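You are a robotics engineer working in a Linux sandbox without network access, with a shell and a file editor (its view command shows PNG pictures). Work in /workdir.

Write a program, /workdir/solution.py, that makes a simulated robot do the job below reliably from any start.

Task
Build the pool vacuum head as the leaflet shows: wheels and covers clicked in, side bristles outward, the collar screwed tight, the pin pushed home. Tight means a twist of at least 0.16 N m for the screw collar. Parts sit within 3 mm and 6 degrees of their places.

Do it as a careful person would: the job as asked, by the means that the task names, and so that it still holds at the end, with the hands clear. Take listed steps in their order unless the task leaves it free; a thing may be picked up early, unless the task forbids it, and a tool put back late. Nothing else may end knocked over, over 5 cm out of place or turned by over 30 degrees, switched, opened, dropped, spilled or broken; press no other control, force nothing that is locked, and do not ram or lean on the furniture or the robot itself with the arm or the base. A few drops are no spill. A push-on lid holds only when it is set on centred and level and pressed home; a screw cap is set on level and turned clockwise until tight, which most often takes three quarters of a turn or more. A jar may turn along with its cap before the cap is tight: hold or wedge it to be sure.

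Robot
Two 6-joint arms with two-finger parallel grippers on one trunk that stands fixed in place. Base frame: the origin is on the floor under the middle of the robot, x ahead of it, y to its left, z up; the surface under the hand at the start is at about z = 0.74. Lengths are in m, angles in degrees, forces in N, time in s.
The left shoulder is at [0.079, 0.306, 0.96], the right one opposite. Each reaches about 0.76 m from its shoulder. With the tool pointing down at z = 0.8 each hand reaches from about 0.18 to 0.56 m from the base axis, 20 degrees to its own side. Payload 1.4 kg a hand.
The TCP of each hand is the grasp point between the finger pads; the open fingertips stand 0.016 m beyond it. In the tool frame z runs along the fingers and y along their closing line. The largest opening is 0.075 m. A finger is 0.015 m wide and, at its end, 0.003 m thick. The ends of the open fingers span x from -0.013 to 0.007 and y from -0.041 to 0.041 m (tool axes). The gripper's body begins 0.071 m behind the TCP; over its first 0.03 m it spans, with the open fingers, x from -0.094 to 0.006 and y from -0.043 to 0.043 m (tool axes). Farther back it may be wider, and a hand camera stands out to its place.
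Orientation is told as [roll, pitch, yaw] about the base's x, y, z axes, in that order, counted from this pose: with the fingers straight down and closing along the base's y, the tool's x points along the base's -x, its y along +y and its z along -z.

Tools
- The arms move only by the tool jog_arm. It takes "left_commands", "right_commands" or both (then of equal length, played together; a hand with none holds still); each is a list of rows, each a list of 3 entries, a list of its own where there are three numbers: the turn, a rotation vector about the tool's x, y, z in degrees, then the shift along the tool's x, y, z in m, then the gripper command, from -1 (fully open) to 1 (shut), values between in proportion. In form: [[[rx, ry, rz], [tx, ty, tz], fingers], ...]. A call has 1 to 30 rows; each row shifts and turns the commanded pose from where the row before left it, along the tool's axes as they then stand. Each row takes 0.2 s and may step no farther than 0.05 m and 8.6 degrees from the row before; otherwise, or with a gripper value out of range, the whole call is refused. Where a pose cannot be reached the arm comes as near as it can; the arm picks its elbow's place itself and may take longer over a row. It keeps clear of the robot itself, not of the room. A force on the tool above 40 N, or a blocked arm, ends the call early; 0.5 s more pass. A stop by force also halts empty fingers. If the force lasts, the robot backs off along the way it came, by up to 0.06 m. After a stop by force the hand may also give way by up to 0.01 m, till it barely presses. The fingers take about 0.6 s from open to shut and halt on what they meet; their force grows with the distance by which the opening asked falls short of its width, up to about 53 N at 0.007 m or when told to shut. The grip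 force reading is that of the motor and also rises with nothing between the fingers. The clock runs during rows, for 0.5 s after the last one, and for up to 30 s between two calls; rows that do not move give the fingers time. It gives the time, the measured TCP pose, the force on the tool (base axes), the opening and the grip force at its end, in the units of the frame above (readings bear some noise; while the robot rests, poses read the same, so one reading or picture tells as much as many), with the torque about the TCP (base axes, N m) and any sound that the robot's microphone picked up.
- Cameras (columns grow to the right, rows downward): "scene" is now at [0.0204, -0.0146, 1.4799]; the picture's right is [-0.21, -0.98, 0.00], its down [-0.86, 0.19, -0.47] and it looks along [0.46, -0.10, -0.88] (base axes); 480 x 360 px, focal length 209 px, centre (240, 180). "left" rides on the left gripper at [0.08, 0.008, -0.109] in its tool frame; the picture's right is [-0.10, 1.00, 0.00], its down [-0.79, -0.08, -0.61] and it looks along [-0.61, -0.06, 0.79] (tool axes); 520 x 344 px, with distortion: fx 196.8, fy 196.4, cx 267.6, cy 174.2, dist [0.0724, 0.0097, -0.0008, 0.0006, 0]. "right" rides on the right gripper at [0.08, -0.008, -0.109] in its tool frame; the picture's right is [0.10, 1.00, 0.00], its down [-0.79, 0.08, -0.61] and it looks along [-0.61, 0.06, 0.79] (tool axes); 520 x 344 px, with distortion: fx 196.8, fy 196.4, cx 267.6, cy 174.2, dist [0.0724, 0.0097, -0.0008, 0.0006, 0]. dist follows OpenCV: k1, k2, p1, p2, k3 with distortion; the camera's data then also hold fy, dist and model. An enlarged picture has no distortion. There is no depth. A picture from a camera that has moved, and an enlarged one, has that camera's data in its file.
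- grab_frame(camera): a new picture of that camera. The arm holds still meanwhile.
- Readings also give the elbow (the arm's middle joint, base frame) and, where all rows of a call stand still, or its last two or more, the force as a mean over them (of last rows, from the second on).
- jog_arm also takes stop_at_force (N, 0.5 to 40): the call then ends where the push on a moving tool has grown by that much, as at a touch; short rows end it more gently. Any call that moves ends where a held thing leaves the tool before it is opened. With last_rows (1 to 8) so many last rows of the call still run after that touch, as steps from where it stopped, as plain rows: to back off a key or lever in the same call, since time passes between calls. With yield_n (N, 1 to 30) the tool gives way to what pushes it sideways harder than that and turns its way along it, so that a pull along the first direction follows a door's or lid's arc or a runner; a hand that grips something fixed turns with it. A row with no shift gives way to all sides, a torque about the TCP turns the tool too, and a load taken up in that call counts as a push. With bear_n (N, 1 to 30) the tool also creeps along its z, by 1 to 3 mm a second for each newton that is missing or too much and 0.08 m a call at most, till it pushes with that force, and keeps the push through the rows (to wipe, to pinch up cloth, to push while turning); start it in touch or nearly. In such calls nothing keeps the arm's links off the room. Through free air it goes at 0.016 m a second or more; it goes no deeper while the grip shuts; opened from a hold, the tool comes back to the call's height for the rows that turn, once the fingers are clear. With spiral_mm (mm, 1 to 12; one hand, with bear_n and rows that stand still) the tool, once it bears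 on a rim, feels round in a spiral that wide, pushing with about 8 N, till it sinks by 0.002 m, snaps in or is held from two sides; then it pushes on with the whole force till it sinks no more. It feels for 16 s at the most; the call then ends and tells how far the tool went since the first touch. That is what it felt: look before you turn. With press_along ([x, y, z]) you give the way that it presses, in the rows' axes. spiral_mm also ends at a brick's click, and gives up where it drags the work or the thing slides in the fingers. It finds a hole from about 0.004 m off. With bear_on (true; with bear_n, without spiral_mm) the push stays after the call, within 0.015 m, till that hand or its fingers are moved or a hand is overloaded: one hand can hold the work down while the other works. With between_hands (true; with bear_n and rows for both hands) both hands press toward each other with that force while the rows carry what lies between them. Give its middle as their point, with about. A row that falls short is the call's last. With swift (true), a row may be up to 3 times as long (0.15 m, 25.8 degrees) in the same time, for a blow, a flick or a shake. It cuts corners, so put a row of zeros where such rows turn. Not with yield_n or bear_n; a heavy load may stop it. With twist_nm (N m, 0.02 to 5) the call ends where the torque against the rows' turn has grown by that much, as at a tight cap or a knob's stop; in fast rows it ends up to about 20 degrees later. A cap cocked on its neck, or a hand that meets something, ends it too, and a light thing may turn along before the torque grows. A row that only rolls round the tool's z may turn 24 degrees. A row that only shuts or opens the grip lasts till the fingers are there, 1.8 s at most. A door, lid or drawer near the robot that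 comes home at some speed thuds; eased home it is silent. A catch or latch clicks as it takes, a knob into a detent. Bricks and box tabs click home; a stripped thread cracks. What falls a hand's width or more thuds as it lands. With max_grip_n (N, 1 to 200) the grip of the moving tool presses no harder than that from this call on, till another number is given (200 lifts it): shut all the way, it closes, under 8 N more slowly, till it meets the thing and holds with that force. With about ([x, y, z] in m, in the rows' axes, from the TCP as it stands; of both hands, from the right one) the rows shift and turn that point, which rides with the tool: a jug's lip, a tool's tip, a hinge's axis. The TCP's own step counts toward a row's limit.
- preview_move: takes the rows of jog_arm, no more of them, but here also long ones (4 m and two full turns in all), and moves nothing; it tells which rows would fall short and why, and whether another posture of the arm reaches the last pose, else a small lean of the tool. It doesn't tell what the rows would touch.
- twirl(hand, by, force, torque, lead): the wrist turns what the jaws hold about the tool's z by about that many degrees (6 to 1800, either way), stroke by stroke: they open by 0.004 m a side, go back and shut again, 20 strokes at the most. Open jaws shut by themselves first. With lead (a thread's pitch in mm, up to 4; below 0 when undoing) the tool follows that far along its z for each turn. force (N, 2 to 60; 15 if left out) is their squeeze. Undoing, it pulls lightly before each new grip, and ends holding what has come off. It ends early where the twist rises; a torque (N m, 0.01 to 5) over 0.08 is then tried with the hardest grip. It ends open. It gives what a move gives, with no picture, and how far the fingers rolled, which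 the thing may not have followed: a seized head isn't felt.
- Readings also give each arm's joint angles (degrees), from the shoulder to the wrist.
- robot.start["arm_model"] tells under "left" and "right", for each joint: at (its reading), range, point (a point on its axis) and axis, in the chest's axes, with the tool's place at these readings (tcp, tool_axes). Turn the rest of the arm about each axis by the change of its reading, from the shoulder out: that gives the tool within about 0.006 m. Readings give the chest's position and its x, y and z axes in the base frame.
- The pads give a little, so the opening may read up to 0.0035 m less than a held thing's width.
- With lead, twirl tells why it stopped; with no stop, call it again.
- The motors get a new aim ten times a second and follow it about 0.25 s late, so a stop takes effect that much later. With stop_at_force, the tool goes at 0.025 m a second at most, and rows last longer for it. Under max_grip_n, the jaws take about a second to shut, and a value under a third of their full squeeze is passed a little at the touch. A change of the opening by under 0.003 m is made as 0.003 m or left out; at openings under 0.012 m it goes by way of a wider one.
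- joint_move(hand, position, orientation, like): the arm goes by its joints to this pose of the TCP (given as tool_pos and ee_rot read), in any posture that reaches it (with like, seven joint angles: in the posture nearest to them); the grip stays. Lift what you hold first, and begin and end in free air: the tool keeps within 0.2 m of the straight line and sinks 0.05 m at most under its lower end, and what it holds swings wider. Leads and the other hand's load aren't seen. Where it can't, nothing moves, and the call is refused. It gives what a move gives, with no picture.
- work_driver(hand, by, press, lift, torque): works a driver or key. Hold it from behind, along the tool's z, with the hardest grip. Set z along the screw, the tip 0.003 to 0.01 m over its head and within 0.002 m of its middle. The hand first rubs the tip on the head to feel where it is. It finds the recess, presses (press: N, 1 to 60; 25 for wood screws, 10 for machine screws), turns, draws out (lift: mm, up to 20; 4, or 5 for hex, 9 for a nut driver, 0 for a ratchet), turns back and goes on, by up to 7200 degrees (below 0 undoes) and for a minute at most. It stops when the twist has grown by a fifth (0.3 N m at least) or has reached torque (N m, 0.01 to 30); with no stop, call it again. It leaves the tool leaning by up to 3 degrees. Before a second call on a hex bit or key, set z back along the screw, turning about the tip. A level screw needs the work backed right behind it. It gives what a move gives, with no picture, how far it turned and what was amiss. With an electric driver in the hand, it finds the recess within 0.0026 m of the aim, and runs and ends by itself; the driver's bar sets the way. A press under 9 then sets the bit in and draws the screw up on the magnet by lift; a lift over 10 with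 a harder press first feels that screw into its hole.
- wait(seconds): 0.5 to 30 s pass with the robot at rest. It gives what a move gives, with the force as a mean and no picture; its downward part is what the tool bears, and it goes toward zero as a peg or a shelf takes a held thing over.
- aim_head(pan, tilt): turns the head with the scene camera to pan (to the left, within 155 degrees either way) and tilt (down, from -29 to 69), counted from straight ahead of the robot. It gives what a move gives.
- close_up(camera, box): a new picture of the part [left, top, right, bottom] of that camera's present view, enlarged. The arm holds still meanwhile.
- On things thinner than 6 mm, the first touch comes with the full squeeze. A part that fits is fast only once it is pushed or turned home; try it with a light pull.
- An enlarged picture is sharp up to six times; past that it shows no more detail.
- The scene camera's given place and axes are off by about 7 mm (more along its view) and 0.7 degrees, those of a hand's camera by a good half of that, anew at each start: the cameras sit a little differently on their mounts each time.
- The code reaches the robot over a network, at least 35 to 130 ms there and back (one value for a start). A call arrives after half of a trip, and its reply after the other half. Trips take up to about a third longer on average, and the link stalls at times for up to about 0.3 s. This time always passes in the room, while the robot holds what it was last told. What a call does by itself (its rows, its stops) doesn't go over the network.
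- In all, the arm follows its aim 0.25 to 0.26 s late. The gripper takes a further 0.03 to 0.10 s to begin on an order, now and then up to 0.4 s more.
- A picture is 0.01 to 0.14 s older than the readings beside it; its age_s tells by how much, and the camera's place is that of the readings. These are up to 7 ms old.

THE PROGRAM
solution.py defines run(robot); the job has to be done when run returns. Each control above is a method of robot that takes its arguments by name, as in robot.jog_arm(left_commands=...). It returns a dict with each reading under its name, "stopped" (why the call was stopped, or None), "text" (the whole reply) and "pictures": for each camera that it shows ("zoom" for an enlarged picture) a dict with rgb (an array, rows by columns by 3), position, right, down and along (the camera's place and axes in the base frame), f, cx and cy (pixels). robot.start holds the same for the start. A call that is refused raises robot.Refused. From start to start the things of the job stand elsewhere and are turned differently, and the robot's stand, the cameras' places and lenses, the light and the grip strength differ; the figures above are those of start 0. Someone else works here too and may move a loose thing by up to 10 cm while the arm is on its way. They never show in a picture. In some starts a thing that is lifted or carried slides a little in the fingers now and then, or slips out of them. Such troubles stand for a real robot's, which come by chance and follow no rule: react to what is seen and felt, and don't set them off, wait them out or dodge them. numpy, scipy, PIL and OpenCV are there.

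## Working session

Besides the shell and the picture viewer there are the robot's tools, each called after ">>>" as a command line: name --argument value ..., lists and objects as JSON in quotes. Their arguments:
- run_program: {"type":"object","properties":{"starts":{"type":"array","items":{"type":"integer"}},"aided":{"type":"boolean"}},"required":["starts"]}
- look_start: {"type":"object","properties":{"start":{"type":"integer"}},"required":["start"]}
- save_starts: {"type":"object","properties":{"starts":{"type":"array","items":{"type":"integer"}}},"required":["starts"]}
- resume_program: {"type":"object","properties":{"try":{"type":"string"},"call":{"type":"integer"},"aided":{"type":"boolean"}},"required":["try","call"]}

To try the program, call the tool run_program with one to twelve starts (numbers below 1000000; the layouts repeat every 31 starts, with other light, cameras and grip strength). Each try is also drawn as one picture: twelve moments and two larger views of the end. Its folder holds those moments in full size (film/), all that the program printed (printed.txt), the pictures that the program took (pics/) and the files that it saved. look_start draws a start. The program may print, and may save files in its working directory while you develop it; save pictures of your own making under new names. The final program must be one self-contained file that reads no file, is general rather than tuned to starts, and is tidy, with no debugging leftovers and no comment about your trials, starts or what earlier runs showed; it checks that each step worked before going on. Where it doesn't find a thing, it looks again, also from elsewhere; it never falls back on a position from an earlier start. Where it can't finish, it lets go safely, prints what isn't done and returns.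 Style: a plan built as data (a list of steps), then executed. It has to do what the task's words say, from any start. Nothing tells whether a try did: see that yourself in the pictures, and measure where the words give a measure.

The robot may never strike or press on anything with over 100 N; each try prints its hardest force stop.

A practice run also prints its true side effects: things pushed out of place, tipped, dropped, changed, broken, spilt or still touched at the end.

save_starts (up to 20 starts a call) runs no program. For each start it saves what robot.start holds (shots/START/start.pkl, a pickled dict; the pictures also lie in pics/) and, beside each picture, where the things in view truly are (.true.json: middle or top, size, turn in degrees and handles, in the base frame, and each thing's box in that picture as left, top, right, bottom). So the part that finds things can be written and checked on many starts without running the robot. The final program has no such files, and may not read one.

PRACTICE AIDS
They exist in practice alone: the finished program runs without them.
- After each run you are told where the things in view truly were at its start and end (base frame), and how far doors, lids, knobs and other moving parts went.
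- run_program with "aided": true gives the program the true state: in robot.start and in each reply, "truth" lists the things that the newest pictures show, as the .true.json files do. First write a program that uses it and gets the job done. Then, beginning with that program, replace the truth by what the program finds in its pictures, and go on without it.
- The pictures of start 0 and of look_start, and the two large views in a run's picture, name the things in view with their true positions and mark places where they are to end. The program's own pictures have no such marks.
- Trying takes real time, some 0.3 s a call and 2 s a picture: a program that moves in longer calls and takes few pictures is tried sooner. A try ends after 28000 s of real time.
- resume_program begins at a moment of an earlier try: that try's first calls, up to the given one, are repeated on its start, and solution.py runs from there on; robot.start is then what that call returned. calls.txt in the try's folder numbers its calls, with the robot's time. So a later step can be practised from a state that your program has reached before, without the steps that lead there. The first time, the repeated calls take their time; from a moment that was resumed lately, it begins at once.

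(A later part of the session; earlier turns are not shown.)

```bash
cd /workdir; cat src/d_arm.py
```

```text
# ---------------------------------------------------------------- the arms

JOINTS = [0, 1, 3, 4, 5, 6]
STIFFNESS = np.array([80.0, 80, 80, 10, 10, 10])
MIDDLE = np.array([30, 35, 80, 60, 90, 0]) * DEG
PARKED = np.array([-105, 0, 105, 70, 90, 0]) * DEG
PLAY = 0.18 * DEG                                       # of the turntable, to either side
STRAIGHTEST = 15 * DEG                                  # that the elbow is let be
WIDEST = 75 * MM


class Trouble(Exception):
    """Something did not go as it should; the step may be tried again."""


class Lost(Trouble):
    """A thing is not where it should be, on the table or in the hand."""


class Halted(Trouble):
    """The robot ended a move early."""


class Chain:
    """An arm's joints: a turntable, three hinges in one plane and a wrist whose two axes cross."""

    def __init__(self, model, chest):
        q = np.radians(model['at'])[JOINTS]
        points, axes = np.array(model['point'])[JOINTS] + chest, np.array(model['axis'])[JOINTS]
        self.limits = np.radians(model['range'])[JOINTS].T
        self.mirror = -np.sign(axes[0, 2])
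        self.root = np.array([*points[0, :2], points[1, 2]])
        wrist = points[4] + axes[4] * (axes[4] @ (points[5] - points[4]))
        links = np.diff([self.root, *points[1:4], wrist], axis=0) @ rz(-self.mirror * q[0])[:, ::2]
        self.stub, self.lengths = links[0, 0], np.hypot(*links[1:].T)
        self.bend = np.arctan2(*links[2]) - q[1] - q[2]
        self.tcp = np.array(model['tool_axes']) @ (np.array(model['tcp']) + chest - wrist)

    def spans(self, q, longer=0):
        """The three links as vectors in the arm's plane."""
        a = np.cumsum(q[1:4]) + [0, self.bend, 0]
        return np.array([np.sin(a), 0 * a, np.cos(a)]).T * (self.lengths + longer)[:, None]

    def levers(self, q):
        """How far out from each hinge the hand's weight hangs."""
        out = self.spans(q)[:, 0] * [1, 1, 1.7]
        return np.r_[0, np.cumsum(out[::-1])[::-1], 0, 0]

    def frames(self, q, longer=0):
        A = rz(-self.mirror * q[0])
        points = self.root + np.cumsum([[self.stub, 0, 0], *self.spans(q, longer)], axis=0) @ A.T
        B = A @ ry(q[1:4].sum() - np.pi)
        return points, A, B, B @ rx(self.mirror * (q[4] - np.pi / 2))

    def fk(self, q, longer=0):
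        points, _, _, C = self.frames(q, longer)
        R = C @ rz(self.mirror * q[5]) @ DOWN
        return pose(points[3] + R @ self.tcp, R)

    def jacobian(self, q, at=np.zeros(3)):
        """How the joints shift a point of the tool's frame, and turn the tool."""
        points, A, B, C = self.frames(q)
        axes = np.array([-self.mirror * UP, A[:, 1], A[:, 1], A[:, 1], self.mirror * B[:, 0], self.mirror * C[:, 2]])
        return np.hstack([np.cross(axes, apply(self.fk(q), at) - [self.root, *points, points[3]]), axes]).T

    def ik(self, T, bent=0.0):
        """Joint angles for one pose or many. A pose that is too far out for an elbow that stays so much bent is
        drawn in, and the elbow's angle then tells by how much it falls short."""
        x, y, z = np.moveaxis(T[..., :3, 3] - T[..., :3, :3] @ self.tcp - self.root, -1, 0)
        heading, M = np.arctan2(y, x), np.moveaxis(T[..., :3, :3] @ DOWN, (-1, -2), (1, 0))
        out, across = np.cos(heading) * M[0] + np.sin(heading) * M[1], np.cos(heading) * M[1] - np.sin(heading) * M[0]
        pitch = np.arctan2(out[2], M[2, 2]) + np.pi
        a, b, c = self.lengths
        r, z = np.hypot(x, y) - self.stub - c * np.sin(pitch), z - c * np.cos(pitch)
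        short = np.maximum(0, r - np.sqrt(np.maximum(0, a * a + b * b + 2 * a * b * np.cos(bent) - z * z)))
        r = r - short
        elbow = np.arccos(np.clip((r * r + z * z - a * a - b * b) / (2 * a * b), -1, 1))
        shoulder = np.arctan2(r, z) - np.arctan2(b * np.sin(elbow), a + b * np.cos(elbow))
        return np.stack([-self.mirror * heading, shoulder, elbow - self.bend - 10 * short,
                         pitch - shoulder - elbow + self.bend,
                         np.pi / 2 - self.mirror * np.arcsin(np.clip(across[2], -1, 1)),
                         self.mirror * np.arctan2(across[0], across[1])], -1)

    def bounds(self):
        low, high = self.limits[0] + 2 * DEG, self.limits[1] - 2 * DEG
        low[2], low[4], high[4] = max(low[2], STRAIGHTEST - self.bend), max(low[4], 25 * DEG), min(high[4], 155 * DEG)
        return low, high

    def leeway(self, q):
        """How far the tightest joint is from its end."""
        low, high = self.bounds()
        return np.minimum(q - low, high - q).min(-1)


class Calibration:
    """Where the tool truly is for given joint readings, learnt from views of the deck."""
    SPREAD = np.repeat([3 * DEG, 0.02, 0.04, 4 * MM, 10 * MM, 1.5 * DEG, 4 * MM, 1.5 * DEG, 0.08 * DEG],
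                       [6, 6, 6, 3, 3, 3, 3, 3, 1])

    def __init__(self, chain):
        self.chain, self.views = chain, []
        self.use(np.zeros(len(self.SPREAD)))

    def use(self, values):
        self.values, e = values, values * self.SPREAD
        self.zero, self.scale, self.sag = e[:18].reshape(3, 6)
        self.longer = e[18:21]
        self.base = pose(self.chain.root + e[21:24], rot(e[24:27])) @ pose(-self.chain.root)
        self.tool = pose(e[27:30], rot(e[30:33]))
        self.play = (e[33] - PLAY) * np.eye(6)[0]

    def pose(self, q, strain=0):
        q = q + self.zero + self.scale * (q - MIDDLE) + self.play * strain + self.sag * self.chain.levers(q)
        return self.base @ self.chain.fk(q, self.longer) @ self.tool

    def rough_joints(self, T):
        q = self.chain.ik(inv(self.base) @ T @ inv(self.tool), STRAIGHTEST)
        return q - self.zero - self.scale * (q - MIDDLE) - self.sag * self.chain.levers(MIDDLE)

    def joints(self, T, strain=0):
        """The readings at which the tool is at T, or as near as the arm gets."""
        wanted = self.rough_joints(T)
        q = np.clip(wanted, *self.chain.bounds())
        for _ in range(4):
            q = np.clip(q + wanted - self.rough_joints(self.pose(q, strain)), *self.chain.bounds())
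        return q

    def learn(self, q, strain, T):
        def misfit(values):
            self.use(values)
            misses = [offset(self.pose(q, strain), T) for q, strain, T in self.views]
            return np.r_[(misses / np.repeat([0.6 * MM, 0.17 * DEG], 3)).ravel(), values]
        self.views.append((q, strain, T))
        self.use(least_squares(misfit, self.values, loss='soft_l1', f_scale=2.5, max_nfev=12, ftol=1e-3).x)


class Friction:
    """How far each joint's command must lead for it to come to rest at a place, learnt from every move."""
    YIELD = np.array([0.75, 0.75, 0.75, 0.36, 0.36, 0.36])
    STICKING = np.array([0.3, 0.9, 0.5, 0.45, 0.45, 0.3]) * DEG

    def __init__(self):
        self.terms = np.array([[0] * 6, [0.45, 1.9, 0.9, 1.3, 1.1, 1.0], [0] * 6, [0, 3, 1.5, 0, 0, 0]]).T * DEG
        self.spread = np.tile(np.diag(np.array([0.6, 0.4, 1.5, 1.5]) * DEG) ** 2, (6, 1, 1))
        self.sticking = np.array([self.STICKING] * 2)

    @staticmethod
    def features(way, levers):
        out = levers - [0, 0.4, 0.25, 0, 0, 0]
        return np.array([np.ones(6), way, out, way * out]).T

    def lead(self, way, levers):
        return (self.terms * self.features(way, levers)).sum(1)

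    def learn(self, way, levers, lead):
        self.spread += np.diag(np.array([0.03, 0.02, 0.02, 0.02]) * DEG) ** 2
        for j, x in enumerate(self.features(way, levers)):
            if way[j]:
                gain = self.spread[j] @ x / (x @ self.spread[j] @ x + (0.1 * DEG) ** 2)
                self.terms[j] += gain * np.clip(lead[j] - self.terms[j] @ x, -1.5 * DEG, 1.5 * DEG)
                self.spread[j] -= np.outer(gain, x @ self.spread[j])

    def kick(self, turns):
        """How far beyond its lead a command must go, for one row, to turn each joint by so much."""
        return np.sign(turns) * np.where(turns > 0, *self.sticking) + turns / self.YIELD

    def learn_kick(self, turns, got):
        short = np.clip(np.sign(turns) * (turns - got) / self.YIELD, -DEG, DEG)
        self.sticking += 0.25 * short * [turns > 0, turns < 0]
        self.sticking = np.clip(self.sticking, self.STICKING - 0.8 * DEG, self.STICKING + 0.8 * DEG)


class Arm:
    def __init__(self, robot, side):
        self.robot, self.side = robot, side
        self.chain = Chain(robot.start['arm_model'][side], np.array(robot.start['chest position']))
        self.calibration, self.friction = Calibration(self.chain), Friction()
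        self.lens = robot.start['pictures'][side]
        self.sounds, self.fingers, self.load = '', -1.0, 0.0
        self.q, self.strain = np.zeros(6), 0.0          # strain: at which side of its play the turntable is
        self.take(robot.start)
        self.aim, self.sent = self.q, self.chain.fk(self.q)
        self.mount = inv(self.chain.fk(self.q)) @ given_pose(self.lens)

    def take(self, reply):
        position, turn, self.opening = (reply[f'{self.side}_{key}'] for key in ('tool_pos', 'ee_rot', 'gripper_width'))
        q = self.chain.ik(pose(position, Rotation.from_euler('xyz', turn, degrees=True).as_matrix() @ DOWN))
        self.q, self.strain, self.reply = q, np.clip(self.strain + (q - self.q)[0] / PLAY, -1, 1), reply
        self.listen(reply)
        dev_reply(self, reply)  # DEV

    def listen(self, reply):
        self.sounds += str(reply.get('heard') or '')
        if reply.get('heard'): note('HEARD', reply['heard'])  # DEV

    @property
    def T(self):
        return self.calibration.pose(self.q, self.strain)

    def picture(self, around=None, zoom=2.2):
        """The camera's whole view, or the part around a point, enlarged."""
        camera, size = self.T @ self.mount, np.array(self.lens['rgb'].shape[1::-1])
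        box, distance = [2, 0, size[0] - 2, size[1]], (camera[2, 3] - TABLE) / max(0.6, -camera[2, 2])
        if around is not None:
            point = apply(inv(camera), around)
            u = point[:2] / max(0.05, point[2])
            u = u * (1 + self.lens['dist'][0] * (u @ u)) * self.lens['f'] + [self.lens['cx'], self.lens['cy']]
            corner = np.clip(u - size / zoom / 2, 0, size - size / zoom)
            box = np.r_[corner, corner + size / zoom]
        reply = self.robot.close_up(camera=self.side, box=[int(v) for v in box])
        self.listen(reply)
        return Picture(reply['pictures']['zoom'], camera, distance)

    def send(self, aims, **options):
        """Commands these joint angles, one a row. The robot rounds rows, so each makes up for the one before."""
        rows = []
        for self.aim in np.clip(aims, self.chain.limits[0] + 0.005, self.chain.limits[1] - 0.005):
            goal = self.chain.fk(self.aim)
            step = offset(self.sent, goal)
            for left in range(int(max(norm(step[3:]) / (8.4 * DEG), norm(step[:3]) / 0.049)) + 1, 0, -1):
                shift, turn = offset(pose(), inv(self.sent) @ goal).reshape(2, 3) / left
                rows.append([np.round(turn / DEG, 2).tolist(), np.round(shift, 4).tolist(), self.fingers])
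                self.sent = self.sent @ pose(rows[-1][1], rot(np.radians(rows[-1][0])))
        for i in range(0, len(rows), 30):
            self.take(self.robot.jog_arm(**{f'{self.side}_commands': rows[i:i + 30]}, **options))
            reason = self.reply['stopped'] or next((key for key in self.reply if 'out of reach' in key), None)
            if reason:
                self.aim = self.q + self.lead(np.zeros(6), self.q)
                self.resume()
                raise Halted(reason)

    def sag(self, q):
        return self.chain.jacobian(q)[2] * self.load / STIFFNESS

    def lead(self, way, q):
        return self.friction.lead(way, self.chain.levers(q)) + self.sag(q)

    def follow(self, path, pace=4 * DEG, moving=None, learn=True, **options):
        """Goes through these joint angles, comes to rest at the last and slackens, so that no joint creeps on.
        Joints that hardly move are left alone."""
        path = np.vstack([self.q, path])
        along = np.r_[0, np.cumsum(abs(np.diff(path, axis=0)).max(1) + 1e-9)]
        left = np.cumsum(np.r_[0, np.minimum(pace, np.array([0.5, 1.2, 2.3]) * DEG), [pace] * int(along[-1] / pace)])
        stops = np.r_[0, along[-1] - left[left < along[-1]][::-1]]
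        Q = np.array([np.interp(stops, along, joint) for joint in path.T]).T
        way, ways = np.zeros(6), []
        for i in range(len(Q) - 1):
            ahead = Q[min(i + 3, len(Q) - 1)] - Q[i]
            way = np.where(abs(ahead) > 0.15 * DEG, np.sign(ahead), np.where(way, way, np.sign(Q[-1] - Q[i])))
            ways.append(way)
        moving = np.ptp(Q, axis=0) > 0.3 * DEG if moving is None else moving
        aims = [Q[0] + self.lead(0.8 * ways[0], Q[0])] + [q + self.lead(way, q) for q, way in zip(Q[1:], ways)]
        slack = np.where(moving, Q[-1], self.q) + self.lead(np.zeros(6), Q[-1])
        self.send([*np.where(moving, aims + aims[-1:] * 2, self.aim), slack], **options)
        way = way * (moving & (way * (self.q - Q[max(0, len(Q) - 5)]) > 0.7 * DEG) & learn)
        dev_move(self, path, way, aims[-1])  # DEV
        self.friction.learn(way, self.chain.levers(self.q), aims[-1] - self.q - self.sag(self.q))

    def line(self, T, pace=3 * DEG, learn=True):
        """Moves the tool straight to T."""
        start = self.T
        step = offset(start, T)
        n = int(max(norm(step[:3]) / 0.015, norm(step[3:]) / (5 * DEG))) + 1
        turns = self.calibration.joints(T, self.strain) - self.q
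        moving = abs(turns) > 0.3 * DEG
        strain = np.sign(turns[0]) if moving[0] else self.strain
        path = [self.calibration.joints(moved(start, step * i / n), strain) for i in range(1, n + 1)]
        self.follow(np.where(moving, path, self.q), pace, moving, learn)

    def corrections(self, T, at, joints):
        """The turns of these joints that bring a point of the tool to its place in T; with the last joint, the
        tool's heading too. Also how fast each joint moves the point."""
        now, rows = self.T, [0, 1, 2, 5][:len(joints)]
        lever = np.array([1, 1, 1, 0.04, 0.04, 0.04])
        J = (self.chain.jacobian(self.q, at) * lever[:, None])[rows]
        miss = (np.r_[apply(T, at) - apply(now, at), offset(now, T)[3:]] * lever)[rows]
        turns = np.zeros(6)
        turns[joints] = np.linalg.lstsq(J[:, joints], miss, rcond=0.02)[0]
        return turns, np.linalg.norm(J, axis=0)

    def nudge(self, turns):
        """Turns joints by small angles. A steady pull would make them jump, so they get a short kick."""
        if turns[:3].any():
            turns = turns * (np.arange(6) < 3)
        far = abs(turns) > np.array([0.3, 1.1, 1.1, 1.1, 1.1, 1.1]) * DEG
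        if far.any():
            return self.follow(self.q + turns * far, 1.2 * DEG, far, learn=False)
        start = self.q
        slack, kick = (start + self.lead(way, start) for way in (np.zeros(6), np.sign(turns)))
        self.send([slack, kick + self.friction.kick(turns), slack, slack])
        self.friction.learn_kick(turns, self.q - start)
        dev_kick(self, turns, start)  # DEV

    def trim(self, T, at, tolerance, joints=(1, 3, 4, 5), later=0):
        """Brings a point of the tool to its place in T, but for some turns that are left for later."""
        for _ in range(12):
            turns, levers = self.corrections(T, at, list(joints))
            off = abs(turns - later) * levers > tolerance
            if not off.any():
                break
            self.nudge((turns - later) * off)
        note('trim', _, (turns - later) * levers * 1e3)  # DEV

    def press(self, force, at, beyond=np.zeros(3), rows=6):
        """Pushes with that force (base axes) at a point of the tool, having gone on by `beyond`."""
        J = self.chain.jacobian(self.q, at)
        goal = self.q + np.linalg.solve(J, np.r_[beyond, 0, 0, 0])
        torque = J[:3].T @ force
        way = np.clip(torque / STIFFNESS / (2 * DEG), -1, 1) * [1, 1, 1, 0, 0, 0]
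        self.send([*np.linspace(self.aim, goal + torque / STIFFNESS + self.lead(way, goal), rows + 1)[1:]])

    def resists(self, way):
        """Whether the last joint, turned that way, stays put under a twist of about 0.3 N m."""
        start, last = self.q, np.arange(6) == 5
        self.send([start + self.lead(way * last, start) + way * last * a * DEG for a in (0.9, 1.8, 2.6, 2.6, 2.6)])
        note('resists', (self.q - start) / DEG, np.round(self.reply[self.side + '_moment'], 2).tolist())  # DEV
        return way * (self.q - start)[5] < 0.9 * DEG

    def relax(self, rows=3):
        self.send(np.linspace(self.aim, self.q + self.lead(np.zeros(6), self.q), rows + 1)[1:])

    def rise(self, height):
        self.line(shifted(self.T, UP * height), learn=False)

    def prepare(self, width):
        """Has the fingers open that wide during the next move."""
        self.fingers = float(np.clip(1 - 2 * width / WIDEST, -1, 1))

    def open(self, width):
        self.prepare(width)
        self.send([self.aim] * 3)

    def shut(self, squeeze):
        self.fingers = 1.0
        self.send([self.aim] * 5, max_grip_n=squeeze)

    def resume(self):
        """Gives the robot the commanded pose anew, as rows only tell it changes."""
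        self.sent = self.chain.fk(self.aim)
        turn = Rotation.from_matrix(self.sent[:3, :3] @ DOWN).as_euler('xyz', degrees=True)
        with suppress(self.robot.Refused):
            self.take(self.robot.joint_move(hand=self.side, position=list(self.sent[:3, 3]), orientation=list(turn),
                                            like=list(np.insert(self.aim / DEG, 2, 0))))
```

```bash
cd /workdir; cat src/e_bench.py
```

```text
# ---------------------------------------------------------------- what is where

def leaflet_shape():
    """The room that the leaflet takes up behind the deck."""
    s = Shape()
    for i in range(6):
        s.box((255 + 15 * i, 420), (-225, 225), (0, 50 + 50 * i), False)
    return s


def trunk_shape():
    """The room that the robot's own stand and shoulders take up."""
    s = Shape()
    s.box((-150, 170), (-450, 450), (740, 900), False)
    for y in (-300, 0, 300):
        s.drum(70, 900, 1080, at=(60 * bool(y), y))
    return s


def berth_shape(radius, top):
    """The room that is kept clear around a tall part, which is easily knocked over."""
    s = Shape()
    s.drum(radius, 0, top)
    return s


LEAFLET = leaflet_shape()
BERTHS = {FORK: berth_shape(29, 70), SWIVEL: berth_shape(27, 33)}
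UNSEEN = block_shape(300, 700, 124)                     # the room in which the tallest part may stand
TRUNK = trunk_shape(), pose()


def level(T):
    return turned(T, turn_onto(T[:3, 2], UP))


def grounded(T):
    """The deck's pose T, set flat on the table."""
    return shifted(level(T), UP * (TABLE + PLATE - T[2, 3]))


def apart(A, B):
    return norm((A - B)[:2, 3])


@dataclass(eq=False)
class Thing:
    kind: Kind
    T: np.ndarray
    askew: bool = False                                 # it does not lie in its usual way


class Bench:
    """The deck, the parts fitted to it (in its frame) and the loose things on the table."""

    def __init__(self, robot):
        self.robot, self.deck, self.middle = robot, None, None
        self.correction = pose()                        # of the scene camera's given place
        self.fitted, self.loose, self.mistaken, self.carried = [], [], [], None

    def mounted(self, deck, without=None):
        return [(t.kind.shape, deck @ t.T) for t in self.fitted if t is not without]

    def assembly(self, without=None):
        return [(DECK.shape, self.deck)] + self.mounted(self.deck, without)

    def solids(self, without=None, near=None):
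        things = [(t.kind.shape, t.T) for t in self.loose if t is not without]
        return [(s, T) for s, T in self.assembly(without) + things
                if near is None or apart(T, near) < (0.3 if s in (DECK.shape, TRAY.shape) else 0.15)]

    def obstacles(self, without=None):
        berths = [(BERTHS[t.kind], level(t.T)) for t in self.loose
                  if t is not without and t.kind in BERTHS and t.T[2, 2] > 0.9]
        return self.solids(without) + berths + [(LEAFLET, pose(self.middle)), TRUNK]

    def airspace(self):
        """The obstacles, and all the room that the fork may take up if it has not been found."""
        return self.obstacles() + [(UNSEEN, pose(self.middle + [0.1, 0, 0]))] * self.missing(FORK)

    def top(self):
        return max(apply(T, np.vstack(shape.corners))[:, 2].max() for shape, T in self.assembly())

    def on_table(self, P, inset=0.0):
        x, y = np.moveaxis(P[..., :2] - self.middle[:2], -1, 0)
        return ((x > inset - 0.195) & (x < 0.42 - inset) & (abs(y) < 0.645 - inset)
                & ((x < 0.265 - inset) | (abs(y) > 0.235 + inset)))

    def missing(self, kind):
        return max(1, len(kind.seats)) - sum(t.kind is kind for t in self.loose + self.fitted) - (self.carried is kind)

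    def find_deck(self, pic):
        """The deck's pose in a picture of the whole table, and how well it fits."""
        P = pic.ground(TABLE + PLATE)
        ahead = ((abs(P[..., 0] - 0.42) < 0.32) & (abs(P[..., 1]) < 0.5)).astype(np.float32)
        guesses = [DECK.lying(rz(a * DEG), *pic.on_plane(u, UP * (TABLE + PLATE))[:2])
                   for u in blobs(pic, DECK, ahead, 1) for a in range(-40, 41, 2)]
        if not guesses:
            return None, 0.0
        T = search(DECK_PLATE, 'blue', guesses, pic, (), 0.14)[0][1]
        info = belief((10, 10, 8 if self.deck is None else 0.3), (0.2, 0.2, 5))
        T = fit(DECK_PLATE, T, [pic], info, self.mounted(T), (10, 6, 3), tone='blue')[0]
        return fit(DECK.shape, T, [pic], info, self.mounted(T), (3, 2))

    def overview(self):
        """Finds the deck and the loose things with the scene camera."""
        pic = mosaic(self.robot)
        pic.T = self.correction @ pic.T
        T, quality = self.find_deck(pic)
        note('overview', '%.2f' % quality, None if self.deck is None or T is None else offset(self.deck, T) / np.repeat([MM, DEG], 3))  # DEV
        if self.deck is None:
            if quality < 0.2:
                raise Trouble('the deck is not in sight')
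            self.correction, self.middle = grounded(T) @ inv(T), np.array([*T[:2, 3], TABLE])
            pic.T = self.correction @ pic.T
        if quality >= 0.2:
            self.deck = grounded(T)
        self.survey(pic, [], 2.0, self.mistaken)

    def survey(self, pic, hand, radius, mistaken=(), around=None):
        """Finds anew all the loose things that the picture shows within that radius."""
        P = pic.ground(TABLE + 0.015)
        around = pose(self.middle) if around is None else around
        free = self.on_table(P) & (np.linalg.norm(P[..., :2] - around[:2, 3], axis=2) < radius)
        self.loose = [t for t in self.loose if apart(t.T, around) > radius - 0.02 or t.askew
                      or t.kind in (TRAY, STAND) and hand
                      or share_seen(t.kind.shape, t.T, pic, hand + self.solids(t, t.T)) < 0.7]
        for shape, T in hand + self.assembly():
            free &= cv2.dilate(pic.cover(shape, T), np.ones((5, 5))) == 0
        for kinds in ([FORK], [SWIVEL], [COLLAR], [TRAY], [RING, COVER, PIN], [STAND], [BRUSH, WEIGHT, WHEEL]):
            kinds = [kind for kind in kinds if self.missing(kind) > 0]
            unclaimed = free.copy()
            for thing in self.loose:
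                if thing.kind not in (TRAY, STAND) or STAND in kinds:
                    unclaimed &= cv2.dilate(pic.cover(thing.kind.shape, thing.T), np.ones((5, 5))) == 0
            found = [f for kind in kinds for f in self.candidates(kind, pic, hand, unclaimed.astype(np.float32))]
            for score, kind, T in sorted(found, key=lambda f: f[1].plain - f[0]):
                if (self.missing(kind) > 0 and score > kind.plain and not self.taken(kind, T, pic)
                        and not any(k is kind and apart(T, M) < 0.025 for k, M in mistaken)):
                    self.loose.append(Thing(kind, kind.like(T, self.deck)))
                    dev_fit('survey', kind.name, score, T)  # DEV

    def candidates(self, kind, pic, hand, free):
        heights = {FORK: (0.02, 0.06, 0.11), SWIVEL: (0.01, 0.055)}.get(kind, [kind.lying(np.eye(3), 0, 0)[2, 3] - TABLE])
        for u in blobs(pic, kind, free, 14 if kind.tone in ('white', 'grey', 'dark') else 3 + self.missing(kind)):
            places = [pic.on_plane(u, UP * (TABLE + h)) for h in heights]
            guesses = [T for p in places for T in kind.guesses(*p[:2], {TRAY: 5, FORK: 30}.get(kind, 15))]
            others = hand + [(t.kind.shape, t.T) for t in self.loose
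                             if t.kind in (FORK, SWIVEL) and apart(t.T, guesses[0]) < 0.2]
            score, T = match(kind, guesses, pic, others, {TRAY: 0.13, FORK: 0.04}.get(kind, 0.025))[0]
            if share_seen(kind.shape, T, pic, others) > 0.35:
                yield score, kind, T

    def taken(self, kind, T, pic):
        """Whether another thing already accounts for that place or for that part of the picture."""
        mask = pic.cover(kind.shape, T)
        return any(apart(T, t.T) < 0.024 or (mask & pic.cover(t.kind.shape, t.T)).sum() > 0.6 * mask.sum()
                   for t in self.loose if (t.kind.tone == 'card') == (kind.tone == 'card'))

    def match_fallen(self, kind, pic, u, hand):
        """The best poses of a part that lies in any way, on the table or on the deck, about that pixel."""
        over_deck = (abs(apply(inv(self.deck), pic.on_plane(u, UP * (TABLE + PLATE + 0.015)))[:2]) < [0.075, 0.18]).all()
        rests = [kind.lying(R, 0, 0, (PLATE + 3 * MM) * over_deck) for R in kind.tumbles()]
        guesses = [pose(pic.on_plane(u, T[:3, 3]), T[:3, :3]) for T in rests]
        others = hand + [(t.kind.shape, t.T) for t in self.loose if t.kind in BERTHS]
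        return match(kind, guesses, pic, others, 0.04 if kind is FORK else 0.022, 8, belief(7, 10))

    def suspects(self, kind, pic, hand):
        """The places at which the picture may show a fallen part, the likeliest first."""
        free = self.on_table(pic.ground(TABLE + 0.015), 8 * MM) & self.on_table(pic.ground(TABLE), 8 * MM)
        fitted = [(t.kind.shape, self.deck @ t.T) for t in self.fitted if t.kind.tone == kind.tone]
        for shape, T in hand + fitted + [(t.kind.shape, t.T) for t in self.loose if t.kind in PARTS]:
            free &= cv2.dilate(pic.cover(shape, T), np.ones((5, 5))) == 0
        found = [self.match_fallen(kind, pic, u, hand)[0] for u in blobs(pic, kind, free.astype(np.float32), 6)]
        note('suspects', [(round(s, 2), np.round(T[:3, 3] * 1e3).tolist()) for s, T in found])  # DEV
        return [T for score, T in sorted(found, key=lambda f: -f[0])
                if score > 0.85 * kind.plain and self.on_table(T[:3, 3], 8 * MM) and not self.accounted_for(kind, T)]

    def accounted_for(self, kind, T):
        known = [(t.kind, t.T) for t in self.loose] + [(t.kind, self.deck @ t.T) for t in self.fitted]
        return any(k.tone == kind.tone and norm((T - M)[:3, 3]) < (24 if k is COLLAR else 12) * MM for k, M in known)

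    def identify(self, kind, point, views):
        """Measures a fallen part in whole and enlarged pictures from several sides; False if it is not there."""
        others, pics = self.solids(near=pose(point)), [close for _, close in views]

        def fitted(T):
            """The pictures' places are a little off, so each gets a last fit of its own."""
            T = fit(kind.shape, T, pics, belief(10, 10), others, (8, 5, 4, 3))[0]
            fits = [(*measure(kind.shape, T, [pic], belief(1.5, 1), others), pic) for pic in pics]
            score = np.mean([rating(kind, *found, others) for found in fits])
            edges = sum(len(visible(kind.shape, own, pic, others)[0]) * (
                likeness(kind.shape, kind.tone, own, pic, others)[0, 0, 0] - 0.3 + 0.008 * T[2, 2]) for own, _, pic in fits)
            return score - max(0, TABLE - kind.bottom(T) - 4 * MM) / 0.01, edges, T
        starts = search_views(kind, point, [wide for wide, _ in views], [], 0.04 if kind is FORK else 0.026)[:12]
        T = max(map(fitted, starts), key=lambda f: f[0])[2]
        found = [fitted(T @ pose(R=R)) for R in FLIPS + spins('y', (90, 270)) * (kind is PIN)]
        score, _, T = max((f for f in found if f[0] > max(f[0] for f in found) - 0.15), key=lambda f: f[1])
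        for pic in pics: dev_fit('fallen', kind.name, score, T, pic, kind.shape, others)  # DEV
        if score < 0.9 * kind.plain or self.accounted_for(kind, T):
            return False
        self.loose.append(Thing(kind, T, askew=True))
        return True

    def inspect(self, arm, thing, rough):
        """Measures a loose thing with the hand's camera; False if it is not there."""
        kind, hand = thing.kind, [(hand_shape(arm.opening), arm.T)]
        others, poses = hand + self.solids(thing, thing.T), [thing.T]
        if rough:
            wide = arm.picture()
            guesses = poses if thing.askew else kind.guesses(*thing.T[:2, 3], 12)
            poses = [T for _, T in match(kind, guesses, wide, hand, 0.03, 5)]
        close = arm.picture(poses[0][:3, 3], 1.7 if kind is FORK else 2.5)
        if rough and kind is BRUSH:
            poses += [match(kind, [poses[0] @ pose(R=R)], close, others, 0.013)[0][1] for R in FLIPS[1:]]
        info, found = belief((5, 5, 3), (4, 4, 8) if kind is WHEEL or thing.askew else (1, 1, 8)), []
        expected = (lambda T: T) if thing.askew else kind.settled
        for T in poses:
            T, quality = fit(kind.shape, T, [close], info, others, (4, 2, 1, 0.6), expected(T))
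            found.append((rating(kind, T, quality, close, others), T))
        T = max(found, key=lambda f: f[0])[1]
        T, quality = measure(kind.shape, T, [close], info, others, expected(T))
        score = rating(kind, T, quality, close, others)
        dev_fit('inspect', kind.name, (score, quality), T, close, kind.shape, others)  # DEV
        if quality < 0.22 or score < 0.7 * kind.plain:
            return False
        thing.T = kind.like(T, thing.T)
        thing.askew |= kind is BRUSH and T[2, 2] < 0
        if rough:
            self.check_neighbours(wide, hand, thing)
        return True

    def check_neighbours(self, pic, hand, thing):
        for other in self.loose:
            if other is not thing and apart(other.T, thing.T) < 0.16:
                others = hand + self.solids(other, other.T)
                if share_seen(other.kind.shape, other.T, pic, others) > 0.7:
                    score, T = match(other.kind, [other.T], pic, hand, 0.025)[0]
                    if score > other.kind.plain:
                        other.T = T

    def sight_deck(self, pics, hand, reach, calibrated=True):
        """The deck's pose, within reach of where it was, in a whole and an enlarged picture; and how well it fits."""
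        dev_deck(self, pics, hand, reach)  # DEV
        others, T, r = hand + self.mounted(self.deck), self.deck, reach / MM
        info = belief((r / 2, r / 2, 1), (0.4, 0.4, r / 6)) if calibrated else belief(r / 2, r / 8)
        for reaches in [(30, 20), (12, 8), (5, 3)][reach <= 20 * MM:]:
            T = Outline(DECK.shape, T, pics[:1], others, 'blue').fit(T, info, reaches, grounded(self.deck))[0]
        T = Outline(DECK.shape, T, pics, others, gap=8).best([self.deck, T], belief(6, 2), 4, 0.005)[0]
        T, quality = fit(DECK.shape, T, pics, belief(5, 2), others, (1.2, 0.7))
        dev_fit('deck', 'deck', quality, T, pics[-1], DECK.shape, others)  # DEV
        afloat = abs(T[2, 3] - TABLE - PLATE) > 5 * MM or T[2, 2] < np.cos(2.5 * DEG)
        return T, 0.0 if calibrated and afloat else quality

    def glimpse_deck(self, pic, hand):
        """The same from an enlarged picture alone, for when the hand has hardly moved."""
        others, info = hand + self.mounted(self.deck), belief((3, 3, 0.5), (0.15, 0.15, 1))
        T = Outline(DECK.shape, self.deck, [pic], others, gap=7).best([self.deck], info, 3, 0.005, self.deck)[0]
        T, quality = fit(DECK.shape, T, [pic], info, others, (1.2, 0.6), self.deck)
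        dev_fit('deck', 'glimpse', quality, T, pic, DECK.shape, others)  # DEV
        return T, quality
```

```bash
cd /workdir; cat src/f_plan.py
```

```text
# ---------------------------------------------------------------- room to move

def cloud(shape, gap):
    """Points, about gap apart, along the edges and across the faces of the shape's solids."""
    points = []
    for corners in shape.corners:
        for a, b, c in corners[ConvexHull(corners).simplices]:
            n = int(max(norm(a - b), norm(b - c), norm(c - a)) / gap) + 1
            w = grid(np.arange(n + 1), np.arange(n + 1)) / n
            w = w[w.sum(1) <= 1.001]
            points.append(a + w @ [b - a, c - a])
    points = np.vstack(points)
    points = points[np.argsort(-np.linalg.norm(points - points.mean(0), axis=1))]
    return points[np.unique(np.round(points / gap), axis=0, return_index=True)[1]].astype(np.float32)


@lru_cache(maxsize=256)
def finger_cloud(width):
    """The fingers, shut on a thing of that width and let go of it."""
    shut, loose = (cloud(finger_shape(w), 4 * MM) for w in (width + 3 * MM, min(WIDEST, width + 14 * MM)))
    keep = np.arange(len(shut)) % 4 == 0
    return np.r_[shut[(shut[:, 2] > 0) | keep], loose[loose[:, 2] > 0], loose[loose[:, 2] <= 0][::3]]


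def body_cloud():
    s = Shape()
    s.box((-94, 8), (-47, 47), (-105, -68), False)
    s.drum(38, -200, -105, at=(-44, 0))
    s.box((66, 97), (-23, 23), (-128, -95), False)
    s.box((0, 66), (-15, 15), (-135, -112), False)
    return cloud(s, 15 * MM)


BODY = body_cloud()
GUARDS = np.array([(x, y * c, z, r) for c in SIGNS for x, y, z, r in (      # balls that the robot keeps off its stand
    (-3, 35, -5, 36), (-3, 50, -49, 35), (77, 5, -128, 41), (-82, 46, -60, 40))]) * MM
STAND_EDGE = np.array([0.143, 0.85])
EYE, SIGHT = np.array([80, 0, -109]) * MM, unit([-0.42, 0, 0.9])


def placed(poses, points):
    poses = poses.astype(np.float32)
    return points @ poses[..., :3, :3].swapaxes(-1, -2) + poses[..., None, :3, 3]


class Relief:
    """The height of whatever stands on the table, with a narrow, a middling and a wide margin around it."""
    CELL, CORNER = 2 * MM, np.float32([-0.4, -1.0])

    def __init__(self, solids):
        top = np.full((1000, 700), TABLE, np.float32)
        for P in sorted((apply(T, c) for shape, T in solids for c in shape.corners), key=lambda P: P[:, 2].max()):
            hull = cv2.convexHull(np.round((P[:, :2] - self.CORNER) / self.CELL).astype(np.int32))
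            cv2.fillConvexPoly(top, hull, float(max(TABLE, P[:, 2].max())))
        self.maps = [cv2.dilate(top, cv2.getStructuringElement(cv2.MORPH_ELLIPSE, (n, n))) for n in (3, 9, 19)]

    def gap(self, P, margin):
        """How high the lowest of the points P is over what is under it."""
        cell = np.clip((P[..., :2] - self.CORNER) / self.CELL + 0.5, 0, [699, 999]).astype(int)
        return (P[..., 2] - self.maps[margin][cell[..., 1], cell[..., 0]]).min(-1)


def reach_cost(arm, tools, shifts):
    """How awkward the tool poses are for the arm, also when so shifted; infinite where it can't take them."""
    leeway = np.min([arm.chain.leeway(arm.calibration.rough_joints(pose(d) @ tools)) for d in shifts], 0)
    lean = np.arccos(np.clip(-tools[..., 2, 2], -1, 1))
    x, z = np.moveaxis(np.maximum(placed(tools, GUARDS[:, :3])[..., ::2] - STAND_EDGE, 0), -1, 0)
    room = (np.hypot(x, z) - GUARDS[:, 3]).min(-1)
    cost = ((lean / (30 * DEG)) ** 2 + (np.maximum(0, 22 * DEG - leeway) / (14 * DEG)) ** 2
            + (np.maximum(0, 50 * MM - room) / (20 * MM)) ** 2)
    return np.where((leeway > 2 * DEG) & (lean < 58 * DEG) & (room > 12 * MM), cost, np.inf)


def crowding_cost(tools, width, relief):
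    """How near the hand comes to things, and whether they block its camera; infinite where it would touch."""
    fingers, body = placed(tools, finger_cloud(width)), placed(tools, BODY)
    sight = placed(tools, np.float32(np.linspace(EYE, FINGERTIPS, 14)[:-2]))
    cost = 0.8 * (relief.gap(fingers, 1) < 0) + 1.0 * (relief.gap(body, 2) < 15 * MM) + 1.5 * (relief.gap(sight, 0) < 0)
    return np.where((relief.gap(fingers, 0) > 0.5 * MM) & (relief.gap(body, 1) > 5 * MM), cost, np.inf)


def hold_costs(arm, poses, turns, holds, relief, shifts):
    """For each pose of a part and each hold: the cost with the best of the turns, and the tool's pose."""
    poses, turns, costs, chosen = np.array(poses)[:, None], np.array([pose(R=R) for R in turns]), [], []
    for hold in holds:
        tools = poses @ (turns @ hold.tool)
        cost, downward = np.full(tools.shape[:2], np.inf), tools[..., 2, 2] < -0.5
        cost[downward] = reach_cost(arm, tools[downward], shifts)
        cost[np.argsort(np.argsort(cost, -1), -1) >= max(3, 200 // len(poses))] = np.inf
        reached = np.isfinite(cost)
        batches = np.array_split(tools[reached], reached.sum() // 300 + 1)
        cost[reached] += hold.cost + np.concatenate([crowding_cost(batch, hold.width, relief) for batch in batches])
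        best = np.arange(len(poses)), cost.argmin(1)
        costs.append(cost[best])
        chosen.append(tools[best])
    return np.stack(costs, 1), np.stack(chosen, 1)


class Route:
    """The cheapest ways to bring a part of some kind to a seat, if need be by setting it down on the way.
    With `clear_of` it has to be set down, and well away from that pose."""
    RELAY = 4.0
    LIFTS = (UP * 0, UP * 0.045)

    def __init__(self, bench, arms, kind, seat, clear_of=None):
        self.bench, self.arms, self.kind, self.seat, self.clear_of = bench, arms, kind, seat, clear_of
        self.spots, self.relays, self.holds, self.rests = None, 0, kind.pinches, kind.rests
        if any(t.askew and t.kind is kind for t in bench.loose):
            self.widen()

    def widen(self):
        """Takes in the ways to right a part."""
        kind = self.kind
        self.spots, self.holds, self.rests = None, kind.pinches + kind.rolled_pinches(), [*kind.rests, *kind.attitudes()]

    def to_seat(self, arm, holds, relief, hover=True):
        kind, inward = self.kind, self.bench.deck[:3, :3] @ self.kind.inward
        before = -inward * (kind.gates[0][0] + 12) * MM
        T = shifted(self.bench.deck @ self.seat, -inward * kind.short * MM)
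        shifts = (0 * UP, before, before + UP * 0.02) if hover else [0 * UP]
        cost, tools = hold_costs(arm, [T], kind.either or kind.same, holds, relief, shifts)
        return np.where([hold.fits for hold in holds], cost[0], np.inf), tools[0]

    def places(self, relief, R):
        """Free places on the table for a part that lies so; for one that is put aside, also far from there."""
        places = grid(np.arange(0.24, 0.62, 0.012), np.arange(-0.6, 0.6, 0.012), [TABLE + MM])
        radius = np.linalg.norm(np.vstack(self.kind.shape.corners) @ R[:2].T, axis=1).max()
        ring = np.c_[np.r_[circle(12), circle(6) / 2] * radius, np.zeros(18)]
        free = self.bench.on_table(places, radius + 0.015) & (relief.gap(places[:, None] + ring, 2) > 0)
        if self.clear_of is None:
            free &= abs(places[:, 1]) < 0.42
        else:
            free &= np.linalg.norm(places - self.clear_of[:3, 3], axis=1) > 0.24
        places = places[free, :2]
        return places[spread(places, 28, np.linalg.norm(places - [0.3, 0], axis=1).argmin(), 0.04)] if free.any() else []

    def find_spots(self, thing):
        """Poses in which to set the part down, and what it costs to go on from each."""
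        kind, relief = self.kind, Relief(self.bench.obstacles(thing))
        lies = [(kind.lying(rz(a * DEG) @ R, x, y, 0), self.RELAY + 4 * bool(i)) for i, R in enumerate(self.rests)
                for x, y in self.places(relief, R)[:28 if i < len(kind.rests) else 16]
                for a in range(0, max(1, 360 if i else kind.period), 30)]
        if not lies:
            raise Trouble('there is no free place on the table')
        poses, tolls = (np.array(x) for x in zip(*lies))
        there = np.array([hold_costs(arm, poses, kind.same, self.holds, relief, self.LIFTS)[0] for arm in self.arms])
        onward = direct = np.array([self.to_seat(arm, self.holds, relief)[0] for arm in self.arms])
        for _ in range(4):
            rest = tolls + (there + onward[:, None]).min((0, 2))
            onward = np.minimum(direct, (there + rest[:, None]).min(1))
        if self.clear_of is not None:
            others = [t.T for t in self.bench.loose if t is not thing] + [self.bench.deck @ S for S in BRUSH.seats]
            rest = np.minimum(rest, 20) / 4 + [(0.25 / min(apart(T, other) for other in others)) ** 2 for T in poses]
            onward = (there + rest[:, None]).min(1)
        self.spots = poses, rest, onward

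    def options(self, thing):
        """Every way to take the thing: its cost, the arm, the hold and the tool's pose."""
        kind, relief = self.kind, Relief(self.bench.obstacles(thing))
        sunk = UP * max(0, TABLE - kind.bottom(thing.T))
        for i, arm in enumerate(self.arms):
            cost, tools = hold_costs(arm, [shifted(thing.T, sunk)], kind.same, self.holds, relief, self.LIFTS)
            onward = self.spots[2][i] if self.spots else self.to_seat(arm, self.holds, relief)[0]
            for c, hold, tool in zip(cost[0] + onward, self.holds, tools[0]):
                yield c, arm, hold, shifted(tool, -sunk)

    def pick(self, thing, near=None):
        """The best way to take the thing; one near a given arm and pose is preferred."""
        def rank(option):
            cost, arm, _, tool = option
            return cost + 0.7 * (near is not None and (near[0] is not arm or angle((inv(tool) @ near[1])[:3, :3]) > 0.26))
        best = min(self.options(thing), key=rank)
        if not self.spots and (best[0] > self.RELAY + 1 or self.clear_of is not None):
            self.find_spots(thing)
            best = min(self.options(thing), key=rank)
        return best

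    def choose(self, things):
        """The thing that is best taken next."""
        things = sorted(things, key=lambda thing: min(option[0] for option in self.options(thing)))
        if self.pick(things[0])[0] > self.RELAY + 1:
            things.sort(key=lambda thing: self.pick(thing)[0])
        return things[0]

    def place(self, arm, hold, afresh=False):
        """Where to take a part that is so held: the tool's pose there, and whether that is at the seat."""
        relief = Relief(self.bench.obstacles())
        (cost,), (tool,) = self.to_seat(arm, [hold], relief)
        if not np.isfinite(cost):
            (cost,), (tool,) = self.to_seat(arm, [hold], relief, hover=False)
            cost += 3
        cost += 100 * afresh
        if cost > self.RELAY + 2 + 2 * self.relays:
            if not self.spots:
                self.find_spots(None)
            poses, rest, _ = self.spots
            costs, tools = hold_costs(arm, poses, self.kind.same, [hold], relief, self.LIFTS)
            costs = costs[:, 0] + np.minimum(rest, 50) + 2 * np.linalg.norm(poses[:, :2, 3] - arm.T[:2, 3], axis=1)
            if costs.min() < cost:
                self.relays += 1
                return tools[costs.argmin(), 0], False
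        if np.isfinite(cost):
            return tool, True
        if self.rests is not self.kind.rests:
            raise Trouble('there is no place within reach for it')
        self.widen()
        return self.place(arm, hold, afresh)


def best_hold(arms, busy, poses, holds, relief, spans=(1,)):
    """The arm, and its tool's poses, with which to hold a part through a span of successive ones of these poses."""
    options = []
    for arm in arms:
        cost, tools = hold_costs(arm, poses, [np.eye(3)], holds, relief, (0 * UP, 0.025 * UP))
        options += [(cost[i:i + span, j].max() + 0.7 * (arm is not busy) - span / 2, arm, tools[i:i + span, j])
                    for span in spans for i, j in np.ndindex(len(poses) - span + 1, len(holds))]
    cost, arm, tools = min(options, key=lambda o: o[0])
    note('best hold', '%.1f' % cost, len(tools), arm.side, arm.calibration.joints(tools[0]) / DEG, arm.calibration.joints(tools[-1]) / DEG)  # DEV
    if not np.isfinite(cost):
        raise Trouble('neither hand gets at it')
    return arm, tools


def best_pull(arms, thing, relief):
    """The arm, the tool's pose with the fingertips on or just behind a part, and the way to draw it from there."""
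    kind, options = thing.kind, []
    top, half = np.r_[thing.T[:2, 3], kind.top(thing.T) - MM], abs(kind.shape.corners[0]).max(0)
    for arm in arms:
        x, y, _ = top - arm.chain.root
        heading = rz(np.arctan2(y, x))
        turns = [heading @ ry(-a) @ rz(h) @ DOWN for a, h in grid(np.arange(20, 58, 6), [-90, -45, 0, 45, 90]) * DEG]
        for aside in (0, -25, 25, -45, 45):
            out = heading @ rz(aside * DEG)[:, 0]
            track = top - np.outer(np.linspace(0, 0.08, 9), out)
            if relief.gap(track * [1, 1, 0] + UP * (TABLE + MM), 2) < 0:
                continue
            for beyond in np.linspace(0, (half / np.maximum(abs(out @ thing.T[:3, :3]), 1e-6)).min() + 8 * MM, 6):
                tools = np.array([pose(top + out * beyond, R) @ pose([0, 0, -16 * MM]) for R in turns])
                cost = reach_cost(arm, tools, (0 * UP, 0.025 * UP, -0.07 * out)) / 4 + abs(aside) / 45 - beyond / 0.01
                cost += sum(crowding_cost(pose(UP * 5 * MM - out * d) @ tools, 0, relief) for d in (0, 0.035, 0.07)) / 3
                options.append((cost.min(), arm, tools[cost.argmin()], -0.07 * out))
    cost, *best = min(options, key=lambda o: o[0], default=[np.inf])
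    if not np.isfinite(cost):
        raise Trouble(f'the {kind.name} is out of reach')
    return best


def spread(points, count, first, least=0.0):
    """Indices of up to so many points that lie far from each other."""
    chosen, distance = [first], np.linalg.norm(points - points[first], axis=1)
    while len(chosen) < count and distance.max() > least:
        chosen.append(distance.argmax())
        distance = np.minimum(distance, np.linalg.norm(points - points[chosen[-1]], axis=1))
    return chosen


def viewpoints(arm, point, distances, relief, clear=0.03):
    """Tool poses from which the hand's camera looks down at the point past the fingertips, and their joints."""
    tools = np.array([pose(point, rz(h) @ ry(-a) @ rx(b) @ DOWN) @ pose(-EYE - SIGHT * d) for h, a, b, d in
                      grid(np.arange(0, 360, 15) * DEG, np.array([-30, -15, 0, 12, 25]) * DEG,
                           np.array([-15, 0, 15]) * DEG, distances)])
    q = arm.calibration.rough_joints(tools)
    good = arm.chain.leeway(q) > 12 * DEG
    good[good] = relief.gap(placed(tools[good], np.r_[BODY, finger_cloud(WIDEST)]), 2) > clear
    return tools[good], q[good]


def way_over(arm, goal, relief, load):
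    """The lowest path by which the tool, with a load's points, passes from over its place to over the goal."""
    width = max(arm.opening, (1 - arm.fingers) * WIDEST / 2)
    points = np.r_[BODY, finger_cloud(round(width, 3))[::3], load].astype(np.float32)
    ends, best = (arm.T, goal), (np.inf, None)
    for height in np.arange(min(T[2, 3] for T in ends), 1.1, 0.012):
        a, b = (arm.calibration.joints(shifted(T, UP * max(0, height - T[2, 3]))) for T in ends)
        middle = arm.calibration.pose((a + b) / 2)
        outward = unit((middle[:3, 3] - arm.chain.root) * [1, 1, 0])
        for detour in (0, -0.06, 0.06, -0.12, -0.18) if apart(*ends) > 0.12 else (0,):
            via = arm.calibration.joints(shifted(middle, outward * detour + UP * max(0, height - middle[2, 3])))
            path = np.r_[np.linspace(a, via, 16), np.linspace(via, b, 16)[1:]]
            cost = height + 0.15 * abs(detour)
            if cost < best[0] and relief.gap(placed(np.array([arm.calibration.pose(q) for q in path]), points),
                                             2).min() > 12 * MM:
                best = cost, (a, via, b)
        if height > best[0]:
            break
    if best[1] is None:
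        raise Trouble('there is no free way')
    return best[1]
```

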